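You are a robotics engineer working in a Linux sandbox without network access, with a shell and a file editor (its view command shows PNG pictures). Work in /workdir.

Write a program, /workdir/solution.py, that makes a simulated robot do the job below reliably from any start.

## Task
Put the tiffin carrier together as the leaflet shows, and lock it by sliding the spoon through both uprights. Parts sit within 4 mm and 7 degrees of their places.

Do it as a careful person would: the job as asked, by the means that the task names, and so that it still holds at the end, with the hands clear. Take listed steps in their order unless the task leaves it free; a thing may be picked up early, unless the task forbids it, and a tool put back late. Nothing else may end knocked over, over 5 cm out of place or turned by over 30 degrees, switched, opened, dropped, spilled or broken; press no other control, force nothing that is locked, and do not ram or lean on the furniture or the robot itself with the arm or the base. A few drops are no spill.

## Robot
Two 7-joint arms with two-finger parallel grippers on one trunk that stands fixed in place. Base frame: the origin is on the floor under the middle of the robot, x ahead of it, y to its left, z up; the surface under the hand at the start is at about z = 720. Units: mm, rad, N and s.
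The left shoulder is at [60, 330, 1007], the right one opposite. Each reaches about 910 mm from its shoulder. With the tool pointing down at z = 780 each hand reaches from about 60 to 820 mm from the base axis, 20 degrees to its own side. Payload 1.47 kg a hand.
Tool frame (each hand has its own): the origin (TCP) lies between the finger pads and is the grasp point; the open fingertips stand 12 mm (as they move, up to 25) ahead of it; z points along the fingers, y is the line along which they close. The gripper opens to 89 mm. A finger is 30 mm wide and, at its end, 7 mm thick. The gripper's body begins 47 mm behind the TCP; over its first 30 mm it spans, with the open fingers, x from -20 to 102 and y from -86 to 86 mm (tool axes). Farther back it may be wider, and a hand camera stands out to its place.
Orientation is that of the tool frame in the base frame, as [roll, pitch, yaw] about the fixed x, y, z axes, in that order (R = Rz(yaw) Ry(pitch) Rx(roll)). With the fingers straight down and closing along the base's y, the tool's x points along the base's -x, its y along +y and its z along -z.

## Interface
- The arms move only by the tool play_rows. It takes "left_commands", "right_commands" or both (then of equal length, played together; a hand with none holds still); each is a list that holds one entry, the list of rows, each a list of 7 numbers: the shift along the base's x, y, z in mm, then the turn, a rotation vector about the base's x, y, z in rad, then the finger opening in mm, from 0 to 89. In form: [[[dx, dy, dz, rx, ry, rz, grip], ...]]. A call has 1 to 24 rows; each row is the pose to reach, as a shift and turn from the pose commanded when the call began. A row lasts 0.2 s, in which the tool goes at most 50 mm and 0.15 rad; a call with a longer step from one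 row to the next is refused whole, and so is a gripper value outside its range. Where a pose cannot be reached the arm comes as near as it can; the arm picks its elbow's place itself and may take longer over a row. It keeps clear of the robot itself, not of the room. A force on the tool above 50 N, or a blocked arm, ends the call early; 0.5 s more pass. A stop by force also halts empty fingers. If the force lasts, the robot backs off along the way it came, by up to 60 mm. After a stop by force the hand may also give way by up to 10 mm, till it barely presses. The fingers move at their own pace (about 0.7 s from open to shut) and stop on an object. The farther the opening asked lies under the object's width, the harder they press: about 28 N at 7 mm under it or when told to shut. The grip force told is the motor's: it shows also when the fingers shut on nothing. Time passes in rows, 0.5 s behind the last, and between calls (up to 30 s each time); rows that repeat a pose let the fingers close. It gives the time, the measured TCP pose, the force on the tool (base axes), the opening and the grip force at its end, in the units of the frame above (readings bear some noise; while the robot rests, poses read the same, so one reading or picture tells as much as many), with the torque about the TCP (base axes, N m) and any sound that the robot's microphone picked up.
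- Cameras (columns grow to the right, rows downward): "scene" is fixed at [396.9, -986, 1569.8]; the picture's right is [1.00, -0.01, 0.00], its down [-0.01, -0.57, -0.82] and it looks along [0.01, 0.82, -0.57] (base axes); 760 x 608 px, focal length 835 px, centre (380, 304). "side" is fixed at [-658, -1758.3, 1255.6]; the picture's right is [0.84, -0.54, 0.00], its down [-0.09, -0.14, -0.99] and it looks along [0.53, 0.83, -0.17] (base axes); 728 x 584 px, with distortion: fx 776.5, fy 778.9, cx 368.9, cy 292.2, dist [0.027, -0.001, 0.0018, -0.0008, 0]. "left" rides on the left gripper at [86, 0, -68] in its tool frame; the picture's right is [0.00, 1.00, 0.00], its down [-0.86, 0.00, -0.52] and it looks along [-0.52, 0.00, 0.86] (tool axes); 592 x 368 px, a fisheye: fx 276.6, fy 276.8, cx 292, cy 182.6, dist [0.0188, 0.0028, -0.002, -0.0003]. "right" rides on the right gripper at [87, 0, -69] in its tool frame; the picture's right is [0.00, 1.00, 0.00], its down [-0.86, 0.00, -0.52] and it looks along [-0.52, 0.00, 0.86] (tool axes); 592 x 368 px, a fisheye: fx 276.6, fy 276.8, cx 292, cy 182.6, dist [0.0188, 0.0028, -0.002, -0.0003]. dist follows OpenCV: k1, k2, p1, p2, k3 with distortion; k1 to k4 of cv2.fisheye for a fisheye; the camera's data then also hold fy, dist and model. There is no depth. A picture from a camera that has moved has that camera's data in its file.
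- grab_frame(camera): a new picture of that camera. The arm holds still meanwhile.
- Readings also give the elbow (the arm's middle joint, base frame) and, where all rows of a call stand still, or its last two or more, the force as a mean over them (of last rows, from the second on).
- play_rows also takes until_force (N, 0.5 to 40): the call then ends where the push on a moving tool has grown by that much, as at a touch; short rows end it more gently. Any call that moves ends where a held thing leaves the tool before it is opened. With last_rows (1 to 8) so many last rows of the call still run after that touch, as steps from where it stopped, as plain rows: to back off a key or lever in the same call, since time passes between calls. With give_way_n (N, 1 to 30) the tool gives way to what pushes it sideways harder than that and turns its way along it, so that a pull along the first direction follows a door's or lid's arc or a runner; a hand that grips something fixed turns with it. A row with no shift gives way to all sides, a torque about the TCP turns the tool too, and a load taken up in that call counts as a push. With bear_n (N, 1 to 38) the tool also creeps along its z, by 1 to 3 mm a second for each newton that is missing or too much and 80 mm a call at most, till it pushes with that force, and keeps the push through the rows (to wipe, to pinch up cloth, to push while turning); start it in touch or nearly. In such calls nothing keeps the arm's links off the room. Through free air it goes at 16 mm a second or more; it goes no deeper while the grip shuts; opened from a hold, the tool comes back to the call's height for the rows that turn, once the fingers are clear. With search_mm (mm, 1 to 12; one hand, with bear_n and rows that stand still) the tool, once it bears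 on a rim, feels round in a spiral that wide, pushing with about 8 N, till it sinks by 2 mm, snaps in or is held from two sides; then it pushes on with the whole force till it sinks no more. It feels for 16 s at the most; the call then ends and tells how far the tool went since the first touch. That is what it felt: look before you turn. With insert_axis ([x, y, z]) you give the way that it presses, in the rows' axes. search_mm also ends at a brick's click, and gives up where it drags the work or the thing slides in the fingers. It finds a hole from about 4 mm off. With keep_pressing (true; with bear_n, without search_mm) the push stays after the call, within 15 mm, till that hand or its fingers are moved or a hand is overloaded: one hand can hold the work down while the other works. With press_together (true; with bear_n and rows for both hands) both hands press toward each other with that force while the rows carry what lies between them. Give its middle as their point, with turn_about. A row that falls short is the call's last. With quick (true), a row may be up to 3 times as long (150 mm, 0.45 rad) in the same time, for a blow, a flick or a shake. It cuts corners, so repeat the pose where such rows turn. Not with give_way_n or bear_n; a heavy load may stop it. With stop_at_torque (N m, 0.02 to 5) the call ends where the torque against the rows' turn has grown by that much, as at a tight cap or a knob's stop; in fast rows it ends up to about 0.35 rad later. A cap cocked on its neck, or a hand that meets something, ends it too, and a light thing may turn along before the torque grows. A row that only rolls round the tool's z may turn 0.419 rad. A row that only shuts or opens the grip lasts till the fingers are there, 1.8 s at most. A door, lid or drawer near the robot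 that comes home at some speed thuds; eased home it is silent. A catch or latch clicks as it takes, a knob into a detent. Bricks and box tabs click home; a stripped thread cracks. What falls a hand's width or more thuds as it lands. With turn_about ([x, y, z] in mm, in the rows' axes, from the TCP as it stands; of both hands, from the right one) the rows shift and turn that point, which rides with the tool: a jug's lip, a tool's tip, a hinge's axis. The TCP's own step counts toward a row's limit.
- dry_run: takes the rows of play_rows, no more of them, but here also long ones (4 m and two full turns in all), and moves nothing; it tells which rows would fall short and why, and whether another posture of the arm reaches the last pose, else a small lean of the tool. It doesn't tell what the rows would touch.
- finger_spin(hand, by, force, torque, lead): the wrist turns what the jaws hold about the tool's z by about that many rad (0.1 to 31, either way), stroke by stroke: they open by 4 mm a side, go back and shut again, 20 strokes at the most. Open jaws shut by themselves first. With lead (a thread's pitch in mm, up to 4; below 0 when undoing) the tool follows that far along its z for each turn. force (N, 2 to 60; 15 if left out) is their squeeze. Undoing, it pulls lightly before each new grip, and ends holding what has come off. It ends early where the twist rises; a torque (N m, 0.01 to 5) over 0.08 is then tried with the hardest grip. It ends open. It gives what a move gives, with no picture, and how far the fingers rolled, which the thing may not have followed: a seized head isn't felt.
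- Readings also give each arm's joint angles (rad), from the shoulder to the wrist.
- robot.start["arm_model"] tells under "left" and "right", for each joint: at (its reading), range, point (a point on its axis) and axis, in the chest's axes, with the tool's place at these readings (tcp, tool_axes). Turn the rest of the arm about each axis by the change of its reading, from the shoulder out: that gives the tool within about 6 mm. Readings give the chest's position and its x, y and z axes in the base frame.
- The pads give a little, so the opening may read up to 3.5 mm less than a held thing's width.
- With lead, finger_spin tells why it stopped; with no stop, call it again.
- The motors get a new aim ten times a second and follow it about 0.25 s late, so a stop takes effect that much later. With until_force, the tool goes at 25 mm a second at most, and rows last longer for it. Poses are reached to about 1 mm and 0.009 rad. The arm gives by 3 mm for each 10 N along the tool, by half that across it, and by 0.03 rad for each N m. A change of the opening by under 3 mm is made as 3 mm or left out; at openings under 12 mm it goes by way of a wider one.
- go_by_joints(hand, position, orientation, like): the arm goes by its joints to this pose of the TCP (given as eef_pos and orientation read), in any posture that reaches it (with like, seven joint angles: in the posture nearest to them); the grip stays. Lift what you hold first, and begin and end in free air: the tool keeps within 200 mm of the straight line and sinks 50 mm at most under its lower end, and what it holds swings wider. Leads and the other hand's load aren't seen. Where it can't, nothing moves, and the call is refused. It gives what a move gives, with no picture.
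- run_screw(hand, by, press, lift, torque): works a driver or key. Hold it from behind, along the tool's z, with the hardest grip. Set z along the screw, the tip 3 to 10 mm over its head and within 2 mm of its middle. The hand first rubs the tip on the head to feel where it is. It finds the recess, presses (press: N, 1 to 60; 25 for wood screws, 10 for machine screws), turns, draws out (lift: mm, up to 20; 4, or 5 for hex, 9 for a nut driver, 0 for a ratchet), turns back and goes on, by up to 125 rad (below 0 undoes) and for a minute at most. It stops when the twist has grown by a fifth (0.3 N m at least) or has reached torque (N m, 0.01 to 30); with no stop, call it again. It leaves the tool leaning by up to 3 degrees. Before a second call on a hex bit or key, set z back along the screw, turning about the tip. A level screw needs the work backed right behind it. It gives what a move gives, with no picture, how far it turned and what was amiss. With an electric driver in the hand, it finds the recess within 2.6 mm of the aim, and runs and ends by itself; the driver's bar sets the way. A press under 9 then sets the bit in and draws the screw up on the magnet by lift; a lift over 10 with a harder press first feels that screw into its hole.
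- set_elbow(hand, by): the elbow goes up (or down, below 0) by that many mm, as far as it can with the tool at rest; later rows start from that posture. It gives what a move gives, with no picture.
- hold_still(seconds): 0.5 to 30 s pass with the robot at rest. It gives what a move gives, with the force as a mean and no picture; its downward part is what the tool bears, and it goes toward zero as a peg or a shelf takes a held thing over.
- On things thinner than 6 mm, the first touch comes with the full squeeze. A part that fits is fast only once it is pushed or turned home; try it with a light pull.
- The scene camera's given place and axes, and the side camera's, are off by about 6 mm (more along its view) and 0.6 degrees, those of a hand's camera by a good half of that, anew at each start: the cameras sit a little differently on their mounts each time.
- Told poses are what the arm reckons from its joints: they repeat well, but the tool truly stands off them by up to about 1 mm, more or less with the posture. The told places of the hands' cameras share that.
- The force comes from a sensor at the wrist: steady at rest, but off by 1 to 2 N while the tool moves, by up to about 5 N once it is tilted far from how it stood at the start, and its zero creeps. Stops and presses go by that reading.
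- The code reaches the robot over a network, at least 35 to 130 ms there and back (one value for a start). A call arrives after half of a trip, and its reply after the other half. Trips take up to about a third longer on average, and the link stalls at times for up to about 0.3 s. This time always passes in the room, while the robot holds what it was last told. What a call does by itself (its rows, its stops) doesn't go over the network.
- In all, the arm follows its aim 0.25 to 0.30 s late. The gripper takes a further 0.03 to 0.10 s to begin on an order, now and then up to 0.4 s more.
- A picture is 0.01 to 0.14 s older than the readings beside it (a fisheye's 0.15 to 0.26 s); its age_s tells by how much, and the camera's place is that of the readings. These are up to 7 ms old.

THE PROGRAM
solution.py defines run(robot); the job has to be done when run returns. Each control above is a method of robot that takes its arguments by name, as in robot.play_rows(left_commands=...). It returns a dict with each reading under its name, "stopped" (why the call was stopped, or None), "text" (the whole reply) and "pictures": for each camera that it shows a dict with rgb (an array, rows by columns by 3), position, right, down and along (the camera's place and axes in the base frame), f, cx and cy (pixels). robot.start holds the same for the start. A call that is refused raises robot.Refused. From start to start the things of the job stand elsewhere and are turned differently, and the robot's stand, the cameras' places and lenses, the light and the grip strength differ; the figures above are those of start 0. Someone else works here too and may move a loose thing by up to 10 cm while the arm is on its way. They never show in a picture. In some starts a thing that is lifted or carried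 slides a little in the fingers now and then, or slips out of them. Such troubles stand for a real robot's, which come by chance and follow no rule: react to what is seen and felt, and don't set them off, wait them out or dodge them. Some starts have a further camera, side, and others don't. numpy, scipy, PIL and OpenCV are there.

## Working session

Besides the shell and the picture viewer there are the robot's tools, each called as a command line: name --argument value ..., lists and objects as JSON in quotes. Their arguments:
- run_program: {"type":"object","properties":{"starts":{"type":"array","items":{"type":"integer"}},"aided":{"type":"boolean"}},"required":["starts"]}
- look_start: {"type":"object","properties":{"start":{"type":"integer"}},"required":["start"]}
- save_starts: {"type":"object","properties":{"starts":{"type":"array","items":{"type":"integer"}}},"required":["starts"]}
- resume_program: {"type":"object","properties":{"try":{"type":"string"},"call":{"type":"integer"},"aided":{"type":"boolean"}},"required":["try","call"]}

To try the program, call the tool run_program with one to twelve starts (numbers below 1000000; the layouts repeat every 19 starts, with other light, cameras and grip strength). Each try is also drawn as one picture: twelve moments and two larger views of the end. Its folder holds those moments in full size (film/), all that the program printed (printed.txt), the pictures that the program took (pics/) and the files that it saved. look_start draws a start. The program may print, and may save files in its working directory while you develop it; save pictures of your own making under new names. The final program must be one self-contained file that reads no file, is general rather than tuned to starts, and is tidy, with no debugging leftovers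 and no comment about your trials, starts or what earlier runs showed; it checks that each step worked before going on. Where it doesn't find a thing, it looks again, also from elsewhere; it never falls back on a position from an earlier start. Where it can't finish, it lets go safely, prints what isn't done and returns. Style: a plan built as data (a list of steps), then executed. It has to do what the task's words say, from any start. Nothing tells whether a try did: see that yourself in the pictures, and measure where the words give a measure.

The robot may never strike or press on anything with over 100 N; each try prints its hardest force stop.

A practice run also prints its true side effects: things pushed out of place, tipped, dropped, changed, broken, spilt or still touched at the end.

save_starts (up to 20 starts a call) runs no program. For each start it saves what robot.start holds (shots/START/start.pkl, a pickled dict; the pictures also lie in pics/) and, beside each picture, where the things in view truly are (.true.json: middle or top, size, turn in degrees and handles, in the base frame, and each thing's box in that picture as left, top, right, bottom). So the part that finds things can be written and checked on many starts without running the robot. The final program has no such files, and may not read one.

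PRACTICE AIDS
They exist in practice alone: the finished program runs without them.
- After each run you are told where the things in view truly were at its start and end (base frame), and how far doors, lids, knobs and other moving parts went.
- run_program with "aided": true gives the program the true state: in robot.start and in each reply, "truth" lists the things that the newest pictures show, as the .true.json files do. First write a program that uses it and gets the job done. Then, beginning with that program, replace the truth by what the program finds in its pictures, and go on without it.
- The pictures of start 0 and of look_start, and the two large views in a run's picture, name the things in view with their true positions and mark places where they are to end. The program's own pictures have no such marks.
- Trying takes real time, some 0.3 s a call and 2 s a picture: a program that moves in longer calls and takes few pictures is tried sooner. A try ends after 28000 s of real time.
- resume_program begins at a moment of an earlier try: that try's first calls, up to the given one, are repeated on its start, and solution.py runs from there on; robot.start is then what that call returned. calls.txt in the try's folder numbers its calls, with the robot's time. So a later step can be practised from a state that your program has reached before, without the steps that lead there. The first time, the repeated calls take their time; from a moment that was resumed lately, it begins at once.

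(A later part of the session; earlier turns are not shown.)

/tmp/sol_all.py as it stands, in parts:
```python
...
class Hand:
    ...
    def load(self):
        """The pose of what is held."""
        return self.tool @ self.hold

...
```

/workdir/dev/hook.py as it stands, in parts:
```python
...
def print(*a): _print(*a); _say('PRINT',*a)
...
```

```bash
cd /workdir && for s in 0 1 4; do echo "---- $s"; grep -n "===\|PRINT\|DROP\|blocked" runs/017_start$s/log.txt | cut -c1-220; done
```

```text
---- 0
17:19 45s === grasp handle right [0.0 0.0 64.0] [0.00 -0.00 -1.00] [1.00 0.00 0.00] twin 0
24:34 113s !!!! DROP handle [560.1 40.1 909.9]
27:35 114s PRINT Setback: dropped on purpose.
34:51 164s === grasp handle left [7.8 30.5 57.3] [-0.56 -0.80 0.21] [0.00 -0.25 -0.97] twin 0
40:64 205s === dragged to [580.0 80.0 745.8] err [2.2 -1.7 1.5] yaw -0.4 tilt 104.8/104
46:81 259s === grasp handle left [70.0 15.0 21.6] [0.00 -1.00 0.00] [1.00 0.00 0.00] twin 0
52:92 287s === put down False [579.2 81.5 745.1]
56:97 301s === meet True ('left', '[471 -156 1113]', 'z', '[-0.02 -0.71 -0.70]', 'x', '[1.00 -0.02 -0.01]') ('right', '[400 -259 1199]', 'z', '[-0.00 0.71 -0.71]', 'x', '[1.00 0.01 0.00]')
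65:108 320s === handed over True right err [0.4 0.0 0.8] yaw -0.4 tilt 44.6/44
72:117 347s === put down True [540.0 60.0 720.0]
73:118 350s PRINT The handle is in place.
76:120 355s === grasp spoon left [77.3 0.0 6.0] [-0.15 -0.00 -0.99] [0.99 -0.00 -0.15] twin 0
78:124 369s PRINT Setback: the spoon has moved.
81:130 376s === grasp spoon left [-10.0 -0.0 25.0] [0.00 0.00 -1.00] [-1.00 0.00 0.00] twin 0
90:149 428s === meet True ('left', '[390 -143 1098]', 'z', '[0.01 -0.71 -0.71]', 'x', '[-1.00 -0.00 -0.01]') ('right', '[451 -229 1168]', 'z', '[0.01 0.70 -0.71]', 'x', '[1.00 -0.00 0.00]')
93:152 433s === side ['0.73[0.72 0.68]92', '0.35[0.54 0.22]93'] err [0.7 -0.2 0.1] yaw -0.0 tilt 45.0/45
104:162 468s === put down True [579.6 351.6 745.6]
107:168 475s === grasp spoon left [77.3 0.0 6.0] [-0.15 -0.00 -0.99] [0.99 -0.00 -0.15] twin 0
112:184 519s !!!! DROP spoon [525.5 235.1 795.2]
114:185 520s PRINT Setback: dropped on purpose.
119:200 561s === face up True 0.69[0.66 0.72]651 rim 5.9 err [-0.6 1.0 0.2] yaw -0.1 tilt 0.0/1
121:201 561s === grasp spoon left [-70.2 -0.0 24.8] [-0.56 0.00 -0.83] [-0.00 -1.00 0.00] twin 0
123:207 584s play_rows stopped in row 5 (left hand): the arm was blocked; the commanded pose  ['the left forearm leant on something, up to 15 N', 'stops so far: 1'] [627.3 133.4 783.0] F [-0.40 1.00 -0.20] w 0.0
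124:207 584s PRINT Setback: the left arm did not get there (stopped in row 5 (left hand): the arm was blocked; the commanded pose is now the measured one).
138:222 625s === face up True 0.68[0.66 0.70]644 rim 5.5 err [-0.8 0.7 0.9] yaw -0.1 tilt 0.1/1
140:223 625s === grasp spoon left [-30.0 -0.0 25.0] [0.00 0.00 -1.00] [-1.00 0.00 0.00] twin 0
167:245 685s === put down True [579.6 351.6 745.6]
173:251 692s === grasp spoon left [77.3 0.0 6.0] [-0.15 -0.00 -0.99] [0.99 -0.00 -0.15] twin 0
191:267 736s !!!! DROP spoon [524.9 234.7 795.1]
194:268 738s PRINT Setback: dropped on purpose.
208:283 788s === face up True 0.70[0.66 0.73]651 rim 5.8 err [0.3 1.5 0.5] yaw -0.2 tilt 0.2/1
210:284 788s === grasp spoon left [66.2 -5.5 24.8] [0.40 0.40 -0.83] [-0.71 0.71 0.00] twin 0
222:295 818s === dragged to [576.5 184.1 722.4] err [-0.4 2.1 -1.2] yaw -0.0 tilt 0.2/1
235:309 865s === face up True 0.69[0.67 0.71]644 rim 6.0 err [-0.1 0.6 0.7] yaw -0.0 tilt 0.2/1
237:310 865s === grasp spoon left [-30.0 -0.0 25.0] [0.00 0.00 -1.00] [-1.00 0.00 0.00] twin 0
264:332 927s === put down True [579.6 351.6 745.6]
270:338 934s === grasp spoon left [77.3 0.0 6.0] [-0.15 -0.00 -0.99] [0.99 -0.00 -0.15] twin 0
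294:358 990s === put down True [579.6 351.6 745.6]
296:359 993s PRINT The spoon is in place.
---- 1
17:19 45s === grasp handle right [0.0 0.0 64.0] [0.00 -0.00 -1.00] [1.00 0.00 0.00] twin 0
24:33 107s !!!! DROP handle [380.1 -219.9 910.0]
27:34 108s PRINT Setback: dropped on purpose.
32:48 152s PRINT Setback: the handle cannot be reached.
36:64 200s === grasp handle right [70.0 15.0 21.6] [0.00 -1.00 0.00] [1.00 0.00 0.00] twin 180
41:75 229s === put down False [398.6 -219.1 742.9]
46:82 242s === meet True ('right', '[342 -111 1115]', 'z', '[0.37 0.62 -0.69]', 'x', '[-0.86 0.51 -0.00]') ('left', '[454 -56 1199]', 'z', '[-0.35 -0.61 -0.71]', 'x', '[0.87 -0.50 0.00]')
55:93 260s === handed over True left err [-0.4 -0.4 0.8] yaw -0.3 tilt 43.2/43
62:102 287s === put down True [560.0 -20.0 720.0]
63:103 290s PRINT The handle is in place.
65:104 290s === grasp spoon left [77.3 0.0 6.0] [-0.15 -0.00 -0.99] [0.99 -0.00 -0.15] twin 0
71:117 322s !!!! DROP spoon [380.0 302.4 795.0]
73:118 323s PRINT Setback: dropped on purpose.
76:132 353s === face up True 0.71[0.71 0.70]654 rim 5.5 err [0.1 -0.2 0.9] yaw -0.2 tilt 0.5/1
78:133 353s === grasp spoon left [-70.2 -0.0 24.8] [-0.56 0.00 -0.83] [0.00 1.00 0.00] twin 0
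82:144 383s === dragged to [379.9 374.7 724.6] err [-0.1 -2.3 1.0] yaw -1.9 tilt 0.5/1
85:158 417s === face up True 0.73[0.73 0.71]647 rim 5.3 err [-0.2 -0.6 0.7] yaw -0.1 tilt 1.4/1
87:159 417s === grasp spoon left [-30.0 -0.0 25.0] [0.00 0.00 -1.00] [-1.00 0.00 0.00] twin 0
98:179 472s === put down True [630.0 250.7 745.6]
103:185 478s === grasp spoon left [77.3 0.0 6.0] [-0.15 -0.00 -0.99] [0.99 -0.00 -0.15] twin 0
108:200 517s !!!! DROP spoon [322.3 -269.5 795.0]
110:201 518s PRINT Setback: dropped on purpose.
113:217 554s === face up True 0.71[0.73 0.68]670 rim 4.6 err [-0.2 0.8 -0.3] yaw 0.3 tilt 0.9/1
115:218 554s === grasp spoon right [-78.0 -0.0 25.0] [0.00 0.00 -1.00] [-0.71 0.71 0.00] twin 0
119:229 581s === dragged to [371.4 -217.6 722.1] err [-2.7 -1.7 -1.5] yaw 0.5 tilt 2.0/1
122:243 613s === face up True 0.70[0.73 0.67]684 rim 4.2 err [-1.0 -0.7 -1.3] yaw 0.4 tilt 1.7/1
124:244 613s === grasp spoon right [-30.0 -0.0 25.0] [0.00 0.00 -1.00] [-1.00 0.00 0.00] twin 0
130:257 642s === put down False [372.5 -218.7 722.6]
134:263 657s === meet True ('right', '[481 -179 1115]', 'z', '[0.00 -0.02 -1.00]', 'x', '[-0.00 -1.00 0.02]') ('left', '[480 -30 1180]', 'z', '[-0.00 -0.41 -0.91]', 'x', '[-0.00 0.91 -0.41]')
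144:275 676s === handed over True left err [0.1 0.8 0.1] yaw 0.2 tilt 0.5/1
151:286 709s === put down True [630.0 250.7 745.6]
156:292 716s === grasp spoon left [77.3 0.0 6.0] [-0.15 -0.00 -0.99] [0.99 -0.00 -0.15] twin 0
164:311 766s === put down True [630.0 250.7 745.6]
165:312 769s PRINT The spoon is in place.
---- 4
17:19 46s === grasp handle right [0.0 0.0 64.0] [0.00 -0.00 -1.00] [1.00 0.00 0.00] twin 0
26:34 115s !!!! DROP handle [499.8 -60.2 910.0]
29:35 116s PRINT Setback: dropped on purpose.
36:51 168s === grasp handle left [-0.0 30.7 57.2] [0.00 -0.97 0.25] [0.71 -0.18 -0.68] twin 180
40:62 199s === dragged to [577.5 158.2 745.9] err [0.9 0.1 1.8] yaw -0.1 tilt 104.5/104
44:78 248s === grasp handle left [70.0 15.0 21.6] [0.00 -1.00 0.00] [1.00 0.00 0.00] twin 180
49:89 277s === put down False [577.5 158.9 745.7]
53:94 289s === meet True ('left', '[630 145 1114]', 'z', '[-0.01 -0.72 -0.69]', 'x', '[1.00 -0.02 -0.00]') ('right', '[560 41 1199]', 'z', '[-0.00 0.71 -0.71]', 'x', '[1.00 -0.00 -0.00]')
62:105 308s === handed over True right err [0.5 -0.5 0.2] yaw 0.3 tilt 43.8/44
69:114 335s === put down True [480.0 -60.0 720.0]
70:115 338s PRINT The handle is in place.
72:116 338s === grasp spoon right [77.3 0.0 6.0] [-0.15 -0.00 -0.99] [0.99 -0.00 -0.15] twin 0
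78:127 363s PRINT Traceback (most recent call last):
```

```bash
cd /workdir && sed -n 112,140p runs/017_start0/log.txt | cut -c1-280; sed -n 1,16p runs/017_start0/log.txt | cut -c1-200; python - <<'E'
import pickle
s,v=pickle.load(open('runs/017_start7/views.pkl','rb'))
import pprint
pprint.pprint(s['arm_model']['left'])
print(s['left_joint angles'],s['right_joint angles'])
pprint.pprint(s['arm_model']['right']['range'])
E
```

```text
184 519s !!!! DROP spoon [525.5 235.1 795.2]
185 520s    TRUE spoon at [578.0 183.0 722.0 135.0 1.0] [717.0, 726.0] tool [526 235 795] w 60.1
185 520s PRINT Setback: dropped on purpose.
196 543s spot carrier [45, 46, 47, 48] True  last 0.66[0.60 0.72]644 [445.8 166.5 720.0] 76.1 err [0.8 -0.5 -0.0] yaw -0.9 tilt 0.0/0
196 543s align 0.69[0.61 0.78]509 [445.4 167.0] 76.8 err [0.4 -0.0 -0.0] yaw -0.2 tilt 0.0/0
196 543s spot spoon [45, 46, 47, 48] True 1:0.33[0.40 0.27]481 1:0.67[0.59 0.75]464 5:0.68[0.63 0.73]466 0:0.39[0.33 0.44]486 last 0.39[0.33 0.44]486 [577.4 184.3 722.5] 135.3 err [-0.6 1.3 -1.1] yaw 0.3 tilt 0.0/1
200 561s spot spoon [49, 50] True 1:0.43[0.44 0.38]195 1:0.67[0.68 0.64]194 5:0.69[0.73 0.62]195 0:0.69[0.71 0.63]194 last 0.69[0.71 0.63]194 [577.4 184.0 723.8] 134.9 err [-0.6 1.0 0.2] yaw -0.1 tilt 0.0/1
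200 561s === face up True 0.69[0.66 0.72]651 rim 5.9 err [-0.6 1.0 0.2] yaw -0.1 tilt 0.0/1
200 561s home spoon False [28.81 212.26 1.01] TRULY [45.5 -126.0 3.6] yaw 58 tilt 1
201 561s === grasp spoon left [-70.2 -0.0 24.8] [-0.56 0.00 -0.83] [-0.00 -1.00 0.00] twin 0
205 579s spot spoon [51] True 1:0.48[0.39 0.55]203 1:0.62[0.59 0.59]200 0:0.68[0.61 0.71]201 last 0.68[0.61 0.71]201 [576.9 183.1 722.7] 135.0 err [-1.1 0.1 -0.9] yaw 0.0 tilt 0.7/1
207 584s play_rows stopped in row 5 (left hand): the arm was blocked; the commanded pose  ['the left forearm leant on something, up to 15 N', 'stops so far: 1'] [627.3 133.4 783.0] F [-0.40 1.00 -0.20] w 0.0
207 584s PRINT Setback: the left arm did not get there (stopped in row 5 (left hand): the arm was blocked; the commanded pose is now the measured one).
208 587s play_rows  ['stops so far: 1'] [627.0 133.4 1014.5] F [-0.50 1.20 -0.10] w 0.0
209 592s play_rows  ['stops so far: 1'] [646.0 203.3 1013.4] F [-0.40 0.40 0.00] w 0.0
210 594s play_rows  ['stops so far: 1'] [649.4 212.6 1013.6] F [-0.30 0.90 -0.20] w 0.0
212 596s play_rows  ['stops so far: 1'] [534.7 249.3 1013.7] F [-0.30 0.80 -0.40] w 0.0
214 601s play_rows  ['stops so far: 1'] [522.3 211.0 1014.2] F [-0.20 0.40 -0.60] w 0.0
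215 603s play_rows  ['stops so far: 1'] [520.8 207.9 1014.1] F [-0.40 0.90 -0.40] w 0.0
217 605s play_rows  ['stops so far: 1'] [622.9 119.6 1013.8] F [-0.40 0.40 -0.60] w 0.0
218 605s spot carrier [52, 53, 54, 55] True  last 0.67[0.57 0.79]660 [444.9 167.0 720.0] 77.1 err [-0.1 0.0 -0.0] yaw 0.1 tilt 0.0/0
218 605s align 0.67[0.57 0.79]660 [444.9 167.0] 77.1 err [-0.1 0.0 -0.0] yaw 0.1 tilt 0.0/0
218 605s spot spoon [52, 53, 54, 55] True 1:0.35[0.42 0.28]483 1:0.67[0.61 0.72]456 5:0.67[0.62 0.72]458 0:0.67[0.62 0.72]457 last 0.67[0.62 0.72]457 [577.5 184.0 723.6] 135.4 err [-0.6 1.0 -0.0] yaw 0.4 tilt 0.5/1
219 622s play_rows  ['stops so far: 1'] [464.5 140.8 1014.2] F [-0.30 0.60 -0.50] w 0.0
221 625s play_rows  ['stops so far: 1'] [619.3 297.6 1014.1] F [-0.20 0.80 -0.40] w 0.0
222 625s spot spoon [56, 57] True 1:0.41[0.43 0.35]197 1:0.68[0.64 0.70]196 5:0.72[0.72 0.68]196 0:0.72[0.71 0.68]195 last 0.72[0.71 0.68]195 [577.2 183.7 724.5] 134.9 err [-0.8 0.7 0.9] yaw -0.1 tilt 0.1/1
222 625s === face up True 0.68[0.66 0.70]644 rim 5.5 err [-0.8 0.7 0.9] yaw -0.1 tilt 0.1/1
222 625s home spoon False [27.84 212.04 1.01] TRULY [45.5 -126.0 3.6] yaw 58 tilt 1
223 625s === grasp spoon left [-30.0 -0.0 25.0] [0.00 0.00 -1.00] [-1.00 0.00 0.00] twin 0
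18 45s spot carrier [0, 1, 2, 3, 4, 5] True 1:0.68[0.67 0.68]564 last 0.19[0.43 0.12]517 [447.5 163.8 720.0] 70.8 err [-0.5 -0.2 -0.0] yaw -0.2 tilt 0.0/0
18 45s spot deep tin [0, 1, 2, 3, 4, 5] True 1:0.52[0.56 0.48]313 last 0.52[0.56 0.48]313 [357.7 400.7 720.0] 11.2 err [-0.3 -0.3 -0.0] yaw 0.2 tilt 0.0/0
18 45s spot medium tin [0, 1, 2, 3, 4, 5] True 1:0.61[0.65 0.56]362 last 0.12[0.14 0.10]426 [346.8 -193.7 720.0] 7.6 err [-1.2 0.3 -0.0] yaw -0.4 tilt 0.0/0
18 45s spot shallow tin [0, 1, 2, 3, 4, 5] True 1:0.54[0.60 0.46]174 last 0.54[0.60 0.46]174 [449.7 561.6 720.0] 66.6 err [-0.3 -1.4 -0.0] yaw -0.4 tilt 0.0/0
18 45s spot lid [0, 1, 2, 3, 4, 5] True 1:0.71[0.71 0.68]194 last 0.21[0.15 0.30]200 [404.0 -9.5 720.0] 0.2 err [-1.0 -0.5 0.0] yaw -0.0 tilt 0.0/0
18 45s spot handle [0, 1, 2, 3, 4, 5] True 1:0.56[0.61 0.51]707 1:0.20[0.20 0.19]519 last 0.16[0.17 0.14]404 [605.4 -4.2 720.0] 140.6 err [-1.6 -0.2 0.3] yaw -0.4 tilt 0.0/0
18 45s spot spoon [0, 1, 2, 3, 4, 5] True 1:0.62[0.66 0.57]279 1:0.26[0.38 0.15]147 last 0.20[0.39 0.07]117 [579.0 351.2 745.6] -89.9 err [-1.0 0.2 -0.0] yaw 0.1 tilt 0.0/0
18 45s spot carrier [0, 1, 2, 3, 4, 5] True  last 0.71[0.69 0.72]564 [448.3 164.0 720.0] 70.9 err [0.3 -0.0 -0.0] yaw -0.1 tilt 0.0/0
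18 45s spot deep tin [0, 1, 2, 3, 4, 5] True  last 0.59[0.63 0.54]311 [357.9 401.2 720.0] 11.2 err [-0.1 0.2 -0.0] yaw 0.2 tilt 0.0/0
18 45s spot medium tin [0, 1, 2, 3, 4, 5] True  last 0.63[0.68 0.58]365 [346.4 -194.0 720.0] 7.6 err [-1.6 -0.0 -0.0] yaw -0.4 tilt 0.0/0
18 45s spot shallow tin [0, 1, 2, 3, 4, 5] True  last 0.56[0.63 0.48]174 [449.9 563.3 720.0] 66.7 err [-0.1 0.3 -0.0] yaw -0.3 tilt 0.0/0
18 45s spot lid [0, 1, 2, 3, 4, 5] True  last 0.75[0.76 0.70]195 [404.2 -9.3 720.0] 0.4 err [-0.8 -0.3 0.0] yaw -0.0 tilt 0.0/0
18 45s spot handle [0, 1, 2, 3, 4, 5] True  last 0.58[0.62 0.53]703 [605.4 -3.9 720.0] 140.5 err [-1.6 0.1 0.3] yaw -0.5 tilt 0.0/0
18 45s spot spoon [0, 1, 2, 3, 4, 5] True  last 0.69[0.74 0.62]279 [579.6 351.6 745.6] -89.9 err [-0.4 0.6 -0.0] yaw 0.1 tilt 0.0/0
18 45s spot leaflet [0, 1, 2, 3, 4, 5] True 1:0.71[0.84 0.61]325 last 0.46[0.45 0.46]316 [702.6 -91.1 720.0] -86.9 err [-1.5 1.0 0.0] yaw 0.1 tilt 0.0/0
18 45s ######## STEP handle
{'at': [0.92171, -0.43319, -0.74438, 2.21901, -0.30281, 1.26414, -2.82324],
 'axis': [[0.0, 0.0, -1.0],
          [0.7966, 0.6045, 0.0],
          [0.2538, -0.3344, -0.9076],
          [0.2141, 0.9345, -0.2844],
          [-0.9052, 0.2993, 0.3019],
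          [0.3139, 0.9495, -0.0002],
          [0.0, 0.0002, 1.0]],
 'point': [[60.0, 330.0, 0.0],
           [60.0, 330.0, 0.0],
           [-14.3, 428.0, 265.9],
           [35.2, 421.6, 282.1],
           [373.7, 334.0, 249.3],
           [373.7, 334.0, 249.3],
           [445.8, 310.1, 152.3]],
 'range': [[-3.05433, 3.05433],
           [-2.02458, 2.05949],
           [-3.05433, 3.05433],
           [-0.05236, 3.15905],
           [-3.05433, 3.05433],
           [-1.65806, 3.10669],
           [-3.05433, 3.05433]],
 'slides': [False, False, False, False, False, False, False],
 'tcp': [445.8, 310.1, 2.5],
 'tool_axes': [[-1.0, 0.0009, 0.0],
               [0.0009, 1.0, -0.0002],
               [0.0, -0.0002, -1.0]]}
[0.922, -0.433, -0.745, 2.218, -0.302, 1.264, -2.824] [0.574, -0.11, -0.059, 1.993, -0.009, 1.258, -2.627]
[[-3.05433, 3.05433],
 [-2.02458, 2.05949],
 [-3.05433, 3.05433],
 [-0.05236, 3.15905],
 [-3.05433, 3.05433],
 [-1.65806, 3.10669],
 [-3.05433, 3.05433]]
```

```bash
cd /workdir && sed -n 1,428p src/a_geometry.py
```

```text
"""Assemble a three-tier tiffin carrier and lock it with its spoon.

PLAN lists the leaflet's steps. Every part is found by fitting an edge model of
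it to pictures of the hand cameras, which calibrate themselves on the fingers and
the parts. One arm works at a time. A part's pose in the fingers is measured anew
at each stage of its way, and each step is checked before the next one begins.

Units are mm, rad and N. A pose is a 4 x 4 matrix.
"""
import itertools
from collections import Counter
from dataclasses import dataclass, replace

import cv2
import numpy as np
from numpy.linalg import inv, norm
from scipy.spatial import Delaunay
from scipy.spatial.transform import Rotation

TABLE = 720.0                           # height of the table top
UP = np.array([0.0, 0.0, 1.0])


class Setback(Exception):
    """Something went otherwise than planned; the step may be tried again."""


class Stuck(Exception):
    """The job cannot be finished."""


# ---------------------------------------------------------------- geometry

def cheapest(options):
    """The (cost, choice) that costs least."""
    return min(options, key=lambda option: option[0], default=(np.inf, None))


def affordable(options, count):
    """So many of the (cost, ...) that cost least, without those that are impossible."""
    return sorted((option for option in options if option[0] < np.inf), key=lambda option: option[0])[:count]


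def unit(v):
    return v / (norm(v, axis=-1, keepdims=True) + 1e-12)


def wrap(angle, period=2 * np.pi):
    return (angle + period / 2) % period - period / 2


def pose(shift=(0, 0, 0), turn=(0, 0, 0)):
    T = np.eye(4)
    T[:3, :3] = Rotation.from_rotvec(turn).as_matrix()
    T[:3, 3] = shift
    return T


def level(position, yaw=0.0):
    return pose(position, (0, 0, yaw))


def pointing_down(position, yaw, lean=0.0):
    """Tool pose with the camera's side toward yaw; lean tips the fingers toward that side."""
    return level(position, yaw) @ rolled(np.pi) @ pose(turn=(0, lean, 0))


def apply(T, points):
    return points @ T[:3, :3].T + T[:3, 3]


def rotvec(R):
    return Rotation.from_matrix(R[:3, :3]).as_rotvec()


def yaw_of(T):
    return np.arctan2(T[1, 0], T[0, 0])


def tilt_of(T):
    return np.arccos(np.clip(T[2, 2], -1, 1))


def slant_of(tool):
    """How far a tool is from pointing down."""
    return np.pi - tilt_of(tool)


def rolled(angle):
    return pose(turn=(angle, 0, 0))


def heading(position, along):
    """The pose with its x in this direction and its y level."""
    return level(position, np.arctan2(along[1], along[0])) @ pose(turn=(0, -np.arcsin(unit(along)[2]), 0))


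def unrolled(T):
    return heading(T[:3, 3], T[:3, 0])


def drawn_back(tool, distance):
    return tool @ pose(-distance * UP)


def raised(T, height):
    return pose(height * UP) @ T


def at_height(T, z):
    return raised(T, z - T[2, 3])


def gap(A, B):
    return norm(A[:3, 3] - B[:3, 3])


def around(T, reach=130):
    """A region of the table: x0, x1, y0, y1."""
    return T[0, 3] - reach, T[0, 3] + reach, T[1, 3] - reach, T[1, 3] + reach


def inside(region, T):
    return region[0] < T[0, 3] < region[1] and region[2] < T[1, 3] < region[3]


def nudged(T, step):
    """T shifted by step[:3] and turned about its own origin by step[3:], in base axes."""
    out = pose(T[:3, 3] + step[:3], step[3:])
    out[:3, :3] = out[:3, :3] @ T[:3, :3]
    return out


def difference(A, B):
    """The step that nudges B onto A."""
    return np.r_[A[:3, 3] - B[:3, 3], rotvec(A[:3, :3] @ B[:3, :3].T)]


# ---------------------------------------------------------------- edge models

class Shape:
    """A thing's edges, as sample points, and the simple solids that hide what lies behind it.

    A sample has a point, a tangent and either the normals of the two faces that meet
    there or, on a round body, the radius by which the outline stands off the point.
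    Samples come in groups, each of which has to be confirmed for a fit to convince.
    """

    def __init__(self, spacing=2.0):
        self.spacing = spacing
        self.group = 0
        self.samples = np.zeros((0, 14))
        self.solids = np.zeros((0, 9))

    def add(self, points, tangents, face_a=0, face_b=0, radius=0):
        rows = np.zeros((len(points), 14))
        rows[:, 0:3], rows[:, 3:6], rows[:, 6:9], rows[:, 9:12] = points, tangents, face_a, face_b
        rows[:, 12], rows[:, 13] = radius, self.group
        self.samples = np.vstack([self.samples, rows])

    def line(self, a, b, face_a=0, face_b=0, radius=0):
        a, b = np.array(a, float), np.array(b, float)
        count = max(1, int(norm(b - a) / self.spacing - 0.3))
        self.add(np.linspace(a, b, count + 2)[1:-1], unit(b - a), face_a, face_b, radius)

    def rod(self, a, b, radius):
        self.line(a, b, radius=radius)
        self.line(a, b, radius=-radius)

    def ring(self, radius, z, facing=1, outward=1):
        angles = np.linspace(0, 2 * np.pi, int(12 + 1.6 * radius), endpoint=False)
        out = np.column_stack([np.cos(angles), np.sin(angles), 0 * angles])
        self.add(radius * out + z * UP, np.cross(UP, out), outward * out, facing * UP)

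    def plate(self, corners, low, high, axes=(0, 1, 2), skip=(), hole=False):
        """The edges of both faces of a convex polygon that is extruded from low to high."""
        basis, corners = np.eye(3)[list(axes)], np.array(corners, float)
        for i, (a, b) in enumerate(zip(corners, np.roll(corners, -1, 0))):
            if i in skip:
                continue
            side = unit(np.array([b[1] - a[1], a[0] - b[0]]))
            side *= np.sign(side @ (a - corners.mean(0))) * (-1 if hole else 1)
            for h, facing in ((low, np.sign(low - high)), (high, np.sign(high - low))):
                self.line(np.r_[a, h] @ basis, np.r_[b, h] @ basis, np.r_[side, 0] @ basis, facing * basis[2])

    def slotted(self, outer, slot, low, high, axes=(0, 1, 2), skip=(3,)):
        """A strip with a slot in it; outer and slot are (start, end, half width)."""
        for (a, b, w), hole in ((outer, False), (slot, True)):
            self.plate([(a, -w), (b, -w), (b, w), (a, w)], low, high, axes, () if hole else skip, hole)
        basis, (a, b, w) = np.eye(3)[list(axes)], outer
        for u0, u1, v0, v1 in ((a, slot[0], -w, w), (slot[1], b, -w, w), (a, b, slot[2], w), (a, b, -w, -slot[2])):
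            self.box(np.array([u0, v0, low]) @ basis, np.array([u1, v1, high]) @ basis)

    def box(self, a, b, rounded=(0, 0, 0)):
        """A solid box, or a cylinder that is round across the two axes marked in rounded."""
        self.solids = np.vstack([self.solids, np.r_[np.minimum(a, b) + 0.15, np.maximum(a, b) - 0.15, rounded]])

    def drum(self, radius, low, high):
        self.box((-radius, -radius, low), (radius, radius, high), (1, 1, 0))

    def hides(self, points, eye):
        """Which points have one of the solids between them and the eye (own frame)."""
        hidden = np.zeros(len(points), bool)
        ray = eye - points
        ray[np.abs(ray) < 1e-9] = 1e-9
        low, high, rounded = self.solids[:, 0:3], self.solids[:, 3:6], self.solids[:, 6:9]
        near = np.flatnonzero(np.less(*self.crossing(points, ray, low.min(0), high.max(0))))
        p, d = points[near, None], ray[near, None]
        enter, leave = self.crossing(p, d, low, high)
        p, d = (p - (low + high) / 2) * 2 * rounded / (high - low), d * 2 * rounded / (high - low)
        closest = np.clip(-(p * d).sum(-1) / ((d * d).sum(-1) + 1e-12), enter, np.maximum(enter, leave))
        hidden[near] = ((enter < leave) & (norm(p + closest[..., None] * d, axis=-1) < 1)).any(1)
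        return hidden

    @staticmethod
    def crossing(start, ray, low, high):
        a, b = (low - start) / ray, (high - start) / ray
        return (np.maximum(np.minimum(a, b).max(-1), 0.4 / norm(ray, axis=-1)),
                np.minimum(np.maximum(a, b).min(-1), 1))

    def outline(self, eye):
        """Points, tangents, weights and groups of the edges that the eye sees (own frame)."""
        s = self.samples
        toward = unit(eye - s[:, 0:3])
        a, b = (s[:, 6:9] * toward).sum(1), (s[:, 9:12] * toward).sum(1)
        points = s[:, 0:3] + s[:, 12:13] * unit(np.cross(s[:, 3:6], toward))
        weights = np.where((s[:, 12] != 0) | (a * b < 0), 1.0, np.where(a > 0, 0.3, 0.0))
        shown = np.flatnonzero(weights)
        if len(self.solids):
            shown = shown[~self.hides(points[shown], eye)]
        return points[shown], s[shown, 3:6], weights[shown], s[shown, 13].astype(int)

    def clearance(self, points):
        """How far the nearest of the points is from the solids (own frame)."""
        low, high, rounded = self.solids[:, 0:3], self.solids[:, 3:6], self.solids[:, 6:9]
        off, half = np.abs(points[:, None] - (low + high) / 2), (high - low) / 2
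        flat = norm(np.maximum(off - half, 0) * (1 - rounded), axis=-1)
        radial = np.maximum(norm(off * rounded, axis=-1) - (half * rounded).max(1), 0)
        return np.hypot(flat, radial).min(initial=np.inf)

    def joined(self, other, shift):
        """This shape with the other one standing in it at that place."""
        s = Shape()
        s.samples = np.vstack([self.samples, other.samples + np.r_[shift, np.zeros(11)]])
        s.solids = np.vstack([self.solids, other.solids + np.r_[shift, shift, 0, 0, 0]])
        return s

    def bulk(self, spacing=12.0):
        """Points that fill the solids, for judging clearance."""
        clouds = []
        for solid in self.solids:
            low, high, rounded = solid[0:3], solid[3:6], solid[6:9]
            axes = [np.linspace(-1, 1, 2 + int(size / spacing)) for size in high - low]
            cloud = np.stack(np.meshgrid(*axes), -1).reshape(-1, 3)
            cloud /= 1 + rounded * (np.maximum(norm(cloud * rounded, axis=1, keepdims=True), 1) - 1)
            clouds.append((low + high) / 2 + cloud * (high - low) / 2)
        return np.vstack(clouds)


# A part's origin is the middle of its foot; x runs through its slots, or toward the spoon's bowl.
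UPRIGHT_TOP, BOWL_X, SPOON_TIP_X = 198.0, 71.7, -94.0


def frame_shape():
    s = Shape()
    s.ring(45.9, 3.4)
    s.ring(45.9, 0, facing=-1)
    s.drum(45.9, 0, 3.4)
    for k in (-1, 1):
        inner, outer, w = k * 58.2, k * 60.9, 7.85
        s.group = 0
        s.plate([(k * 47, -w), (inner, -w), (inner, w), (k * 47, w)], 0, 3.4, skip=(1, 3))
        s.box((k * 40, -w, 0), (inner, w, 3.4))
        s.group = 1
        s.slotted((2, 185.9, w), (172.3, 181.7, 5.3), inner, outer, (2, 1, 0), skip=(1, 3))
        s.plate([(185.9, -w), (197.9, -2.9), (197.9, 2.9), (185.9, w)], inner, outer, (2, 1, 0), skip=(3,))
        s.box((inner, -4, 185.9), (outer, 4, 197.9))
    return s


def tin_shape(height):
    s = Shape()
    s.ring(51.9, height)
    s.ring(49.85, height, outward=-1)
    s.ring(51.9, height - 3.5, facing=-1)
    s.ring(51.9, 6.7, facing=-1)
    s.rod((0, 0, 6), (0, 0, height - 5), 51.9)
    s.drum(51.9, 6.7, height - 0.4)
    s.group = 1
    for k in (-1, 1):
        s.slotted((k * 52, k * 66, 12.4), (k * 55.9, k * 63.2, 9.65), height - 15.6, height - 9.3)
    return s


def lid_shape():
    s = Shape()
    s.ring(52.6, 8.6)
    s.ring(52.6, 7, facing=-1)
    s.drum(52.6, 7, 8.6)
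    s.group = 1
    s.ring(10.5, 25)
    s.ring(8.5, 8.6, facing=-1)
    s.rod((0, 0, 17), (0, 0, 25), 10.5)
    s.drum(10.5, 16, 25)
    s.drum(8.5, 8.6, 16)
    return s


def handle_shape():
    s = Shape()
    angles = np.arange(24) * np.pi / 12
    out = np.column_stack([0 * angles, np.cos(angles), np.sin(angles)])
    s.rod((-36, 0, 65.1), (36, 0, 65.1), 7.8)
    s.box((-36, -7.5, 57.6), (36, 7.5, 72.6), (0, 1, 1))
    for k in (-1, 1):
        s.group = 0
        around, chamfer = np.cross((1, 0, 0), out), unit(out + (k, 0, 0))
        s.add(7.8 * out + (k * 35.9, 0, 65.1), around, out, chamfer)
        s.add(6.4 * out + (k * 37.5, 0, 65.1), around, chamfer, (k, 0, 0))
        for j in (-1, 1):
            s.rod((k * 45.9, j * 11.4, 22.6), (k * 45.9, j * 11.4, 37.9), 1.9)
            s.rod((k * 45.9, j * 11.4, 37.9), (k * 37.3, j * 4.5, 57.1), 1.9)
        s.plate([(0, -14.1), (k * 48, -14.1), (k * 48, 14.1), (0, 14.1)], 20.6, 22.6, skip=(1, 3))
        s.box((0, -14.1, 20.6), (k * 48, 14.1, 22.6))
        s.plate([(0, -19.8), (19.5, -19.8), (19.5, 19.8), (0, 19.8)], k * 36.7, k * 39.1, (2, 1, 0), skip=(3,))
        s.box((k * 36.7, -19.8, 0), (k * 39.1, 19.8, 19.5))
        s.group = 1
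        s.slotted((k * 48, k * 68, 14.1), (k * 55.9, k * 63.3, 9.6), 20.6, 22.6)
    return s


def spoon_shape():
    """The origin lies on the shaft's axis."""
    s = Shape()
    s.plate([(49, -3.9), (-86, -3.9), (-86, 3.9), (49, 3.9)], -1, 1, skip=(1, 3))
    s.box((-86, -3.9, -1), (52, 3.9, 1))
    s.box((BOWL_X - 19, -12, -4), (BOWL_X + 19, 12, 0), (1, 1, 0))
    s.group = 1
    angles = np.linspace(-2.7, 2.7, 50)
    c, n = np.cos(angles), np.sin(angles)
    s.add(np.column_stack([BOWL_X + 21 * c, 14.1 * n, 1 + 0 * c]),
          unit(np.column_stack([-21 * n, 14.1 * c, 0 * c])), radius=0.01)
    s.group, s.spacing = 0, 0.7
    for k in (-1, 1):
        s.line((-86, k * 3.9, 0.6), (SPOON_TIP_X, k * 2.2, 0.6), radius=0.01)
    s.spacing = 0.4
    s.line((SPOON_TIP_X, -2, 0.6), (SPOON_TIP_X, 2, 0.6), radius=0.01)
    return s


def spoon_profile_shape():
    """The spoon as seen edge-on; the second group is the underside of its bowl."""
    s = Shape()
    for z in (-1, 1):
        s.line((-86, 0, z), (49, 0, z), radius=0.01)
    s.line((BOWL_X - 21, 0, 1), (BOWL_X + 21, 0, 1), radius=0.01)
    s.group = 1
    angles = np.linspace(-1, 1, 30)
    c, n = np.cos(angles), np.sin(angles)
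    s.add(np.column_stack([BOWL_X + 21 * n, 0 * c, 1 - 5.6 * c]), unit(np.column_stack([21 * c, 0 * c, 5.6 * n])), radius=0.01)
    return s


def spoon_rest_shape():
    """Its solids, in the frame of the spoon that lies on it."""
    s = Shape()
    s.box((-96, -16, -25.6), (50, 16, -19))
    s.box((50, -13, -25.6), (75, 13, -22))
    for x in (-72, 40):
        s.box((x, -16, -19), (x + 10, 16, -1))
    return s


def on_leaflet(x, up):
    """A point of the leaflet's board, from the middle of its lower edge; y runs to the back."""
    return np.array([x, 0.485 * up, 2 + 0.875 * up])


def leaflet_shape():
    s = Shape(8.0)
    for s.group, half_width, rows, columns in ((0, 210, (2, 302), (-210, 210)), (1, 202, (97, 185, 271), (-202, -101, 0, 101))):
        for up in rows:
            s.line(on_leaflet(-half_width, up), on_leaflet(half_width, up), radius=0.01)
        for x in columns:
            s.line(on_leaflet(x, rows[0]), on_leaflet(x, rows[-1]), radius=0.01)
    for up in range(2, 303, 15):
        s.box(on_leaflet(-210, up) + (0, 1, -2), on_leaflet(210, up) + (0, 3, 0))
    return s


def finger_tip(opening):
    """How far the fingertips stand ahead of the TCP."""
    return np.interp(opening, (0, 20, 50, 70, 89), (23.8, 24.8, 22.8, 18.7, 12.0))


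def lowest_point(tool, opening):
    """Height of the fingers' lowest corner, from this opening down to a narrow one."""
    corners = [(x, y * (opening / 2 + 7), finger_tip(20)) for x in (-15, 15) for y in (-1, 1)]
    return apply(tool, np.array(corners))[:, 2].min()


def hand_shape(opening, whole=False):
    """The gripper's solids in the tool frame; if whole, with its wrist and camera."""
    s, half, tip = Shape(), opening / 2, finger_tip(opening)
    for k in (-1, 1):
        s.box((-17, k * (half - 0.5), tip - 14), (16, k * (half + 8.5), tip))
        s.box((-17, k * (half - 0.5), tip - 48), (16, k * (half + 15), tip - 12))
        s.box((-17, k * min(half - 1, 12), -50), (17, k * (half + 24), tip - 36))
        s.box((-17, k * half, -62), (17, k * (half + 44), tip - 48))
    s.box((-26, -58, -80), (26, 58, -44))
    if whole:
        s.box((-31, -54, -115), (31, 54, -75))
        s.box((-14, -60, -175), (14, 60, -75))
        s.drum(43, -240, -100)
        s.box((-66, -22, -130), (-30, 22, -76))
        s.box((68, -18, -100), (104, 18, -47))
        s.box((40, -12, -150), (90, 12, -80))
    return s


def open_fingers_shape():
    """Straight outlines of the fully open fingers, as the hand's own camera sees them."""
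    s = Shape(1.0)
    for k in (-1, 1):
        for a, b in (((-12, 45.5, 12.23), (11, 45.5, 12.23)), ((-16.58, 45.5, 10), (-16.58, 45.5, -18)),
                     ((14.82, 52.25, 9.7), (14.82, 52.25, -0.3)), ((14.82, 48, 10.68), (14.82, 52, 10.68))):
            s.line(np.multiply(a, (1, k, 1)), np.multiply(b, (1, k, 1)), radius=1e-6)
    return s
```

```bash
cd /workdir && grep -H "leant\|touched\|blocked" runs/*/log.txt | grep -v PRINT | cut -c1-260 | head -30; echo; grep -H "out of reach" runs/*/log.txt | grep -v PRINT | grep -v 017_start7 | cut -c1-260 | head -30
```

```text
runs/012_start27/log.txt:222 458s play_rows  ['the left upper arm leant on something, up to 18 N'] [225.2 307.9 1000.0] F [2.30 2.20 0.30] w 30.4
runs/012_start27/log.txt:234 472s play_rows  ['the left upper arm leant on something, up to 5 N'] [224.4 308.2 1000.6] F [3.50 2.20 0.00] w 30.4
runs/012_start27/log.txt:236 473s play_rows  ['the left upper arm leant on something, up to 4 N'] [224.3 308.2 1000.5] F [3.50 2.20 0.00] w 30.4
runs/012_start27/log.txt:237 474s play_rows  ['the left upper arm leant on something, up to 4 N'] [224.3 308.2 1000.5] F [3.50 2.20 -0.10] w 30.4
runs/012_start27/log.txt:238 476s play_rows  ['the left upper arm leant on something, up to 4 N'] [224.3 308.2 1000.5] F [3.40 2.30 0.10] w 30.4
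runs/012_start27/log.txt:240 478s play_rows  ['the left upper arm leant on something, up to 4 N'] [224.3 308.1 1000.6] F [3.40 2.30 0.10] w 30.4
runs/012_start27/log.txt:241 478s play_rows  ['the left upper arm leant on something, up to 4 N'] [224.3 308.1 1000.6] F [3.40 2.10 0.10] w 30.4
runs/012_start27/log.txt:242 481s play_rows  ['the left upper arm leant on something, up to 4 N'] [224.3 308.1 1000.6] F [3.40 2.10 0.30] w 30.4
runs/012_start27/log.txt:244 482s play_rows  ['the left upper arm leant on something, up to 4 N'] [224.2 308.1 1000.6] F [3.30 2.10 0.10] w 30.4
runs/012_start27/log.txt:245 483s play_rows  ['the left upper arm leant on something, up to 4 N'] [224.2 308.1 1000.6] F [3.20 2.10 0.10] w 30.4
runs/012_start27/log.txt:246 486s play_rows  ['the left upper arm leant on something, up to 4 N'] [224.2 308.1 1000.6] F [3.30 2.10 0.20] w 30.4
runs/012_start27/log.txt:248 487s play_rows  ['the left upper arm leant on something, up to 4 N'] [224.2 308.1 1000.6] F [3.20 1.90 0.20] w 30.4
runs/012_start27/log.txt:249 488s play_rows  ['the left upper arm leant on something, up to 4 N'] [224.2 308.1 1000.6] F [3.30 2.00 0.10] w 30.4
runs/012_start27/log.txt:250 491s play_rows  ['the left upper arm leant on something, up to 4 N'] [224.2 308.1 1000.6] F [3.20 2.20 0.20] w 30.4
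runs/012_start27/log.txt:252 492s play_rows  ['the left upper arm leant on something, up to 4 N'] [224.2 308.1 1000.6] F [3.20 2.00 0.20] w 30.4
runs/012_start27/log.txt:253 493s play_rows  ['the left upper arm leant on something, up to 4 N'] [224.2 308.1 1000.6] F [3.20 2.10 0.20] w 30.4
runs/012_start27/log.txt:254 495s play_rows  ['the left upper arm leant on something, up to 4 N'] [224.2 308.1 1000.5] F [3.20 2.00 0.10] w 30.4
runs/012_start27/log.txt:256 497s play_rows  ['the left upper arm leant on something, up to 4 N'] [224.2 308.1 1000.5] F [3.10 2.10 0.10] w 30.4
runs/012_start27/log.txt:257 498s play_rows  ['the left upper arm leant on something, up to 4 N'] [224.2 308.1 1000.5] F [3.20 1.90 0.20] w 30.4
runs/012_start27/log.txt:258 500s play_rows  ['the left upper arm leant on something, up to 4 N'] [224.2 308.1 1000.5] F [3.20 2.10 0.30] w 30.4
runs/012_start27/log.txt:260 501s play_rows  ['the left upper arm leant on something, up to 4 N'] [224.1 308.1 1000.5] F [3.10 2.00 0.20] w 30.4
runs/012_start27/log.txt:261 502s play_rows  ['the left upper arm leant on something, up to 4 N'] [224.1 308.1 1000.5] F [3.10 2.00 0.10] w 30.4
runs/012_start27/log.txt:262 504s play_rows  ['the left upper arm leant on something, up to 4 N'] [224.1 308.1 1000.5] F [3.10 2.10 0.20] w 30.4
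runs/012_start27/log.txt:264 506s play_rows  ['the left upper arm leant on something, up to 4 N'] [224.1 308.1 1000.5] F [3.10 1.90 0.30] w 30.4
runs/012_start27/log.txt:265 507s play_rows  ['the left upper arm leant on something, up to 4 N'] [224.1 308.1 1000.5] F [3.20 1.90 0.10] w 30.4
runs/012_start27/log.txt:266 509s play_rows  ['the left upper arm leant on something, up to 4 N'] [224.1 308.1 1000.5] F [3.20 2.10 0.30] w 30.4
runs/012_start27/log.txt:268 510s play_rows  ['the left upper arm leant on something, up to 4 N'] [224.1 308.1 1000.5] F [3.00 2.00 0.20] w 30.4
runs/012_start27/log.txt:269 514s play_rows  ['the left upper arm leant on something, up to 5 N'] [530.0 272.8 1000.1] F [-0.30 0.10 -0.50] w 30.4
runs/012_start43/log.txt:102 255s play_rows  ['the left upper arm leant on something, up to 7 N'] [195.5 182.4 998.9] F [6.10 -4.80 -1.00] w 4.8
runs/012_start43/log.txt:104 263s play_rows  ['the left upper arm leant on something, up to 7 N'] [383.6 94.8 1000.7] F [0.00 0.20 -0.60] w 4.8

runs/011_start25/log.txt:216 440s play_rows  ['left hand out of reach, approached as far as the arm can: row 3 (row 3: the arm is stretch'] [700.3 185.6 999.9] F [-0.20 -0.20 -0.10] w 26.9
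runs/011_start25/log.txt:219 445s play_rows  ['left hand out of reach, approached as far as the arm can: row 4 (row 4: the arm is stretch'] [691.7 196.3 999.2] F [0.20 -0.10 -0.60] w 26.9
runs/011_start25/log.txt:222 449s play_rows  ['left hand out of reach, approached as far as the arm can: row 4 (row 4: the arm is stretch'] [683.0 206.7 998.6] F [0.00 0.10 -0.50] w 26.9
runs/011_start25/log.txt:225 454s play_rows  ['left hand out of reach, approached as far as the arm can: row 4 (row 4: the arm is stretch'] [675.5 218.9 999.2] F [0.10 0.10 -0.50] w 26.9
runs/013_start2/log.txt:87 224s play_rows  ['left hand out of reach, approached as far as the arm can: row 3 (row 3: the arm is stretch'] [499.6 -100.2 1000.4] F [-0.20 -0.40 0.30] w 15.1
runs/013_start3/log.txt:124 356s play_rows  ['right hand out of reach, approached as far as the arm can: row 1 (row 1: the arm is stretc', 'head pan, tilt: [0.246, 0.951]'] [539.1 137.6 999.9] F [-0.30 0.40 0.10] w 15.2
runs/013_start6/log.txt:183 555s play_rows  ['left hand out of reach, approached as far as the arm can: row 2 (row 2: the arm is stretch'] [678.2 91.3 1008.6] F [-0.40 -0.40 -0.10] w 8.1
```

View /workdir/runs/017_start7/film.png

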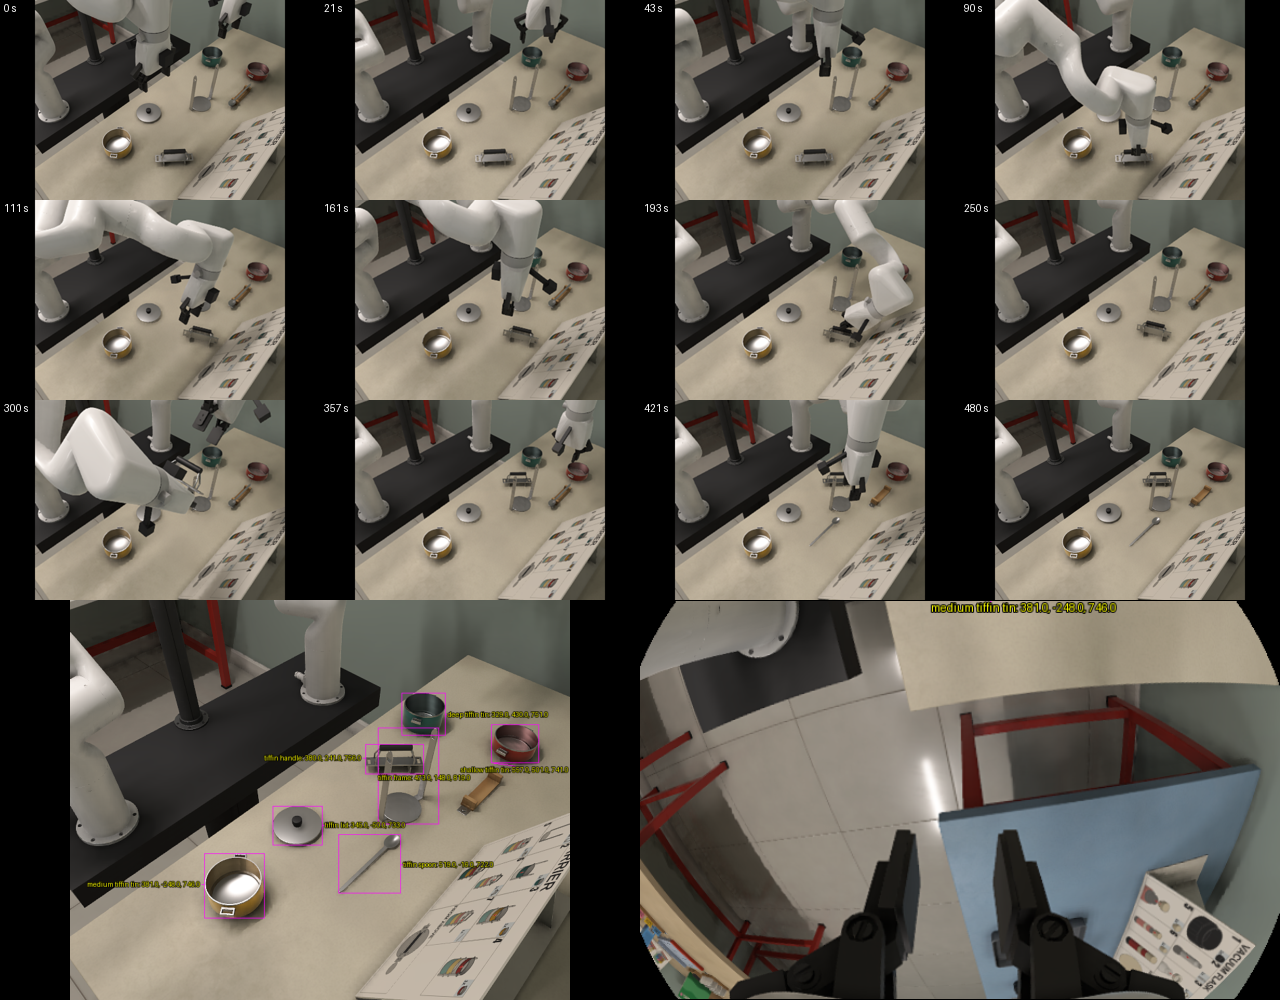

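```bash
cd /workdir && cat > solution.py <<'E'
import numpy as np
def run(robot):
    s=robot.start
    print(s['text'])
    def show(r,tag): print(tag,r['left_eef_pos'],r['left_orientation'],r['left_joint angles'],r['left_elbow'],r['time'],r['stopped'])
    show(s,'start')
    r=robot.dry_run(left_commands=[[[30,-30,0,0,0,0,60]]]); print(r['text'])
    try:
        r=robot.set_elbow(hand='left',by=100); show(r,'elbow'); print(r['text'][-400:])
    except robot.Refused as e: print('refused',e)
    try:
        r=robot.go_by_joints(hand='left',position=[300,560,1060],orientation=[3.1416,0,-1.4],like=[-0.7,0,0,2,0,1.3,-2.0]); show(r,'joints'); print(r['text'][-400:])
    except robot.Refused as e: print('refused',e)
E
grep -c . runs/017_start7/calls.txt
```

```text
213
```

resume_program --try "017_start7" --call 154

```text
start 7: the program ran to its end; ended at 410 s after 3 calls; force stops 0; side effects: none; picture: runs/018_start7/film.png
truly, at the start (base frame, mm): tiffin frame middle [474.0, 149.0, 819.0], turned 80.0 degrees; deep tiffin tin middle [329.0, 430.0, 751.0], turned -73.0 degrees; medium tiffin tin middle [381.0, -248.0, 746.0], turned 130.0 degrees; shallow tiffin tin middle [557.0, 501.0, 741.0], turned -93.0 degrees; tiffin lid middle [345.0, -50.0, 733.0], turned -65.0 degrees; tiffin handle middle [572.0, -143.0, 756.0], turned -133.0 degrees; tiffin spoon middle [580.0, 301.0, 744.0], turned -90.0 degrees; leaflet middle [763.0, -27.0, 853.0], turned -89.0 degrees
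truly, at the end (base frame, mm): tiffin frame middle [473.0, 148.0, 819.0], turned 79.0 degrees; deep tiffin tin middle [329.0, 430.0, 751.0], turned -73.0 degrees; medium tiffin tin middle [381.0, -248.0, 746.0], turned 130.0 degrees; shallow tiffin tin middle [557.0, 501.0, 741.0], turned -93.0 degrees; tiffin lid middle [345.0, -50.0, 733.0], turned -65.0 degrees; tiffin handle middle [380.0, 241.0, 756.0], turned 45.0 degrees; tiffin spoon middle [519.0, -16.0, 722.0], turned 90.0 degrees
time: 404.0
left_eef_pos: [586.4, -10.9, 1013.9]
left_orientation: [3.14, 0.0, -2.253]
left_wrist_force: [-0.3, -0.2, -0.1]
left_torque: [0.02, -0.03, -0.01]
left_grip_width: 60.1
left_grasp_force: 0.1
left_joint angles: [3.068, -1.051, -1.606, 1.052, -1.094, 1.794, -1.23]
left_elbow: [318.2, 296.1, 1150.9]
left hand out of reach, approached as far as the arm can: row 4 (row 4: joint 1 at its end (1 is at the shoulder); short by 14.0 mm and 0.0 rad)
right_eef_pos: [299.8, -519.8, 1059.3]
right_orientation: [-3.136, 0.0, 1.396]
right_wrist_force: [0.4, -0.2, 0.4]
right_torque: [0.05, 0.07, 0.0]
right_grip_width: 31.9
right_grasp_force: 0.1
right_joint angles: [0.197, -0.761, -0.59, 2.285, -0.394, 1.534, -1.632]
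right_elbow: [-101.1, -392.1, 1248.9]
left joints allow a turn about the tool's z of: [1.745, -4.189]
chest position: [0.1, -0.0, 1006.8]
chest axes: [[1.0, -0.0001, 0.0], [0.0001, 1.0, -0.0001], [0.0, 0.0001, 1.0]]
start [586.4, -10.9, 1013.9] [3.14, 0.0, -2.253] [3.068, -1.051, -1.606, 1.052, -1.094, 1.794, -1.23] [318.2, 296.1, 1150.9] 404.0 None
left hand would fall short: row 1 (row 1: joint 1 at its end (1 is at the shoulder); short by 42.0 mm and 0.0 rad; another posture of the arm reaches the last pose)
elbow [586.1, -10.3, 1014.0] [-3.141, 0.0, -2.253] [3.063, -1.028, -1.639, 1.063, -1.059, 1.772, -1.236] [315.8, 297.9, 1155.0] 405.0 None
ht_eef_pos: [299.8, -519.8, 1059.2]
right_orientation: [-3.136, 0.0, 1.396]
right_wrist_force: [0.3, -0.2, 0.4]
right_torque: [0.03, 0.06, 0.0]
right_grip_width: 31.9
right_grasp_force: 0.1
right_joint angles: [0.197, -0.761, -0.59, 2.285, -0.394, 1.534, -1.634]
right_elbow: [-101.1, -392.1, 1248.9]
chest position: [0.1, -0.0, 1006.8]
chest axes: [[1.0, 0.0, 0.0], [0.0, 1.0, 0.0], [0.0, 0.0, 1.0]]
joints [299.8, 560.3, 1059.8] [-3.138, -0.002, -1.401] [-0.682, -0.503, -0.066, 2.246, -0.03, 1.396, -2.135] [-16.0, 272.9, 1288.9] 410.0 None
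_eef_pos: [299.8, -519.9, 1059.2]
right_orientation: [-3.136, 0.0, 1.396]
right_wrist_force: [0.4, -0.3, -0.3]
right_torque: [0.06, 0.07, 0.01]
right_grip_width: 31.9
right_grasp_force: 0.1
right_joint angles: [0.197, -0.761, -0.59, 2.285, -0.394, 1.534, -1.634]
right_elbow: [-101.1, -392.1, 1248.9]
chest position: [0.1, -0.0, 1006.8]
chest axes: [[1.0, 0.0, 0.0], [0.0, 1.0, 0.0], [0.0, 0.0, 1.0]]
```

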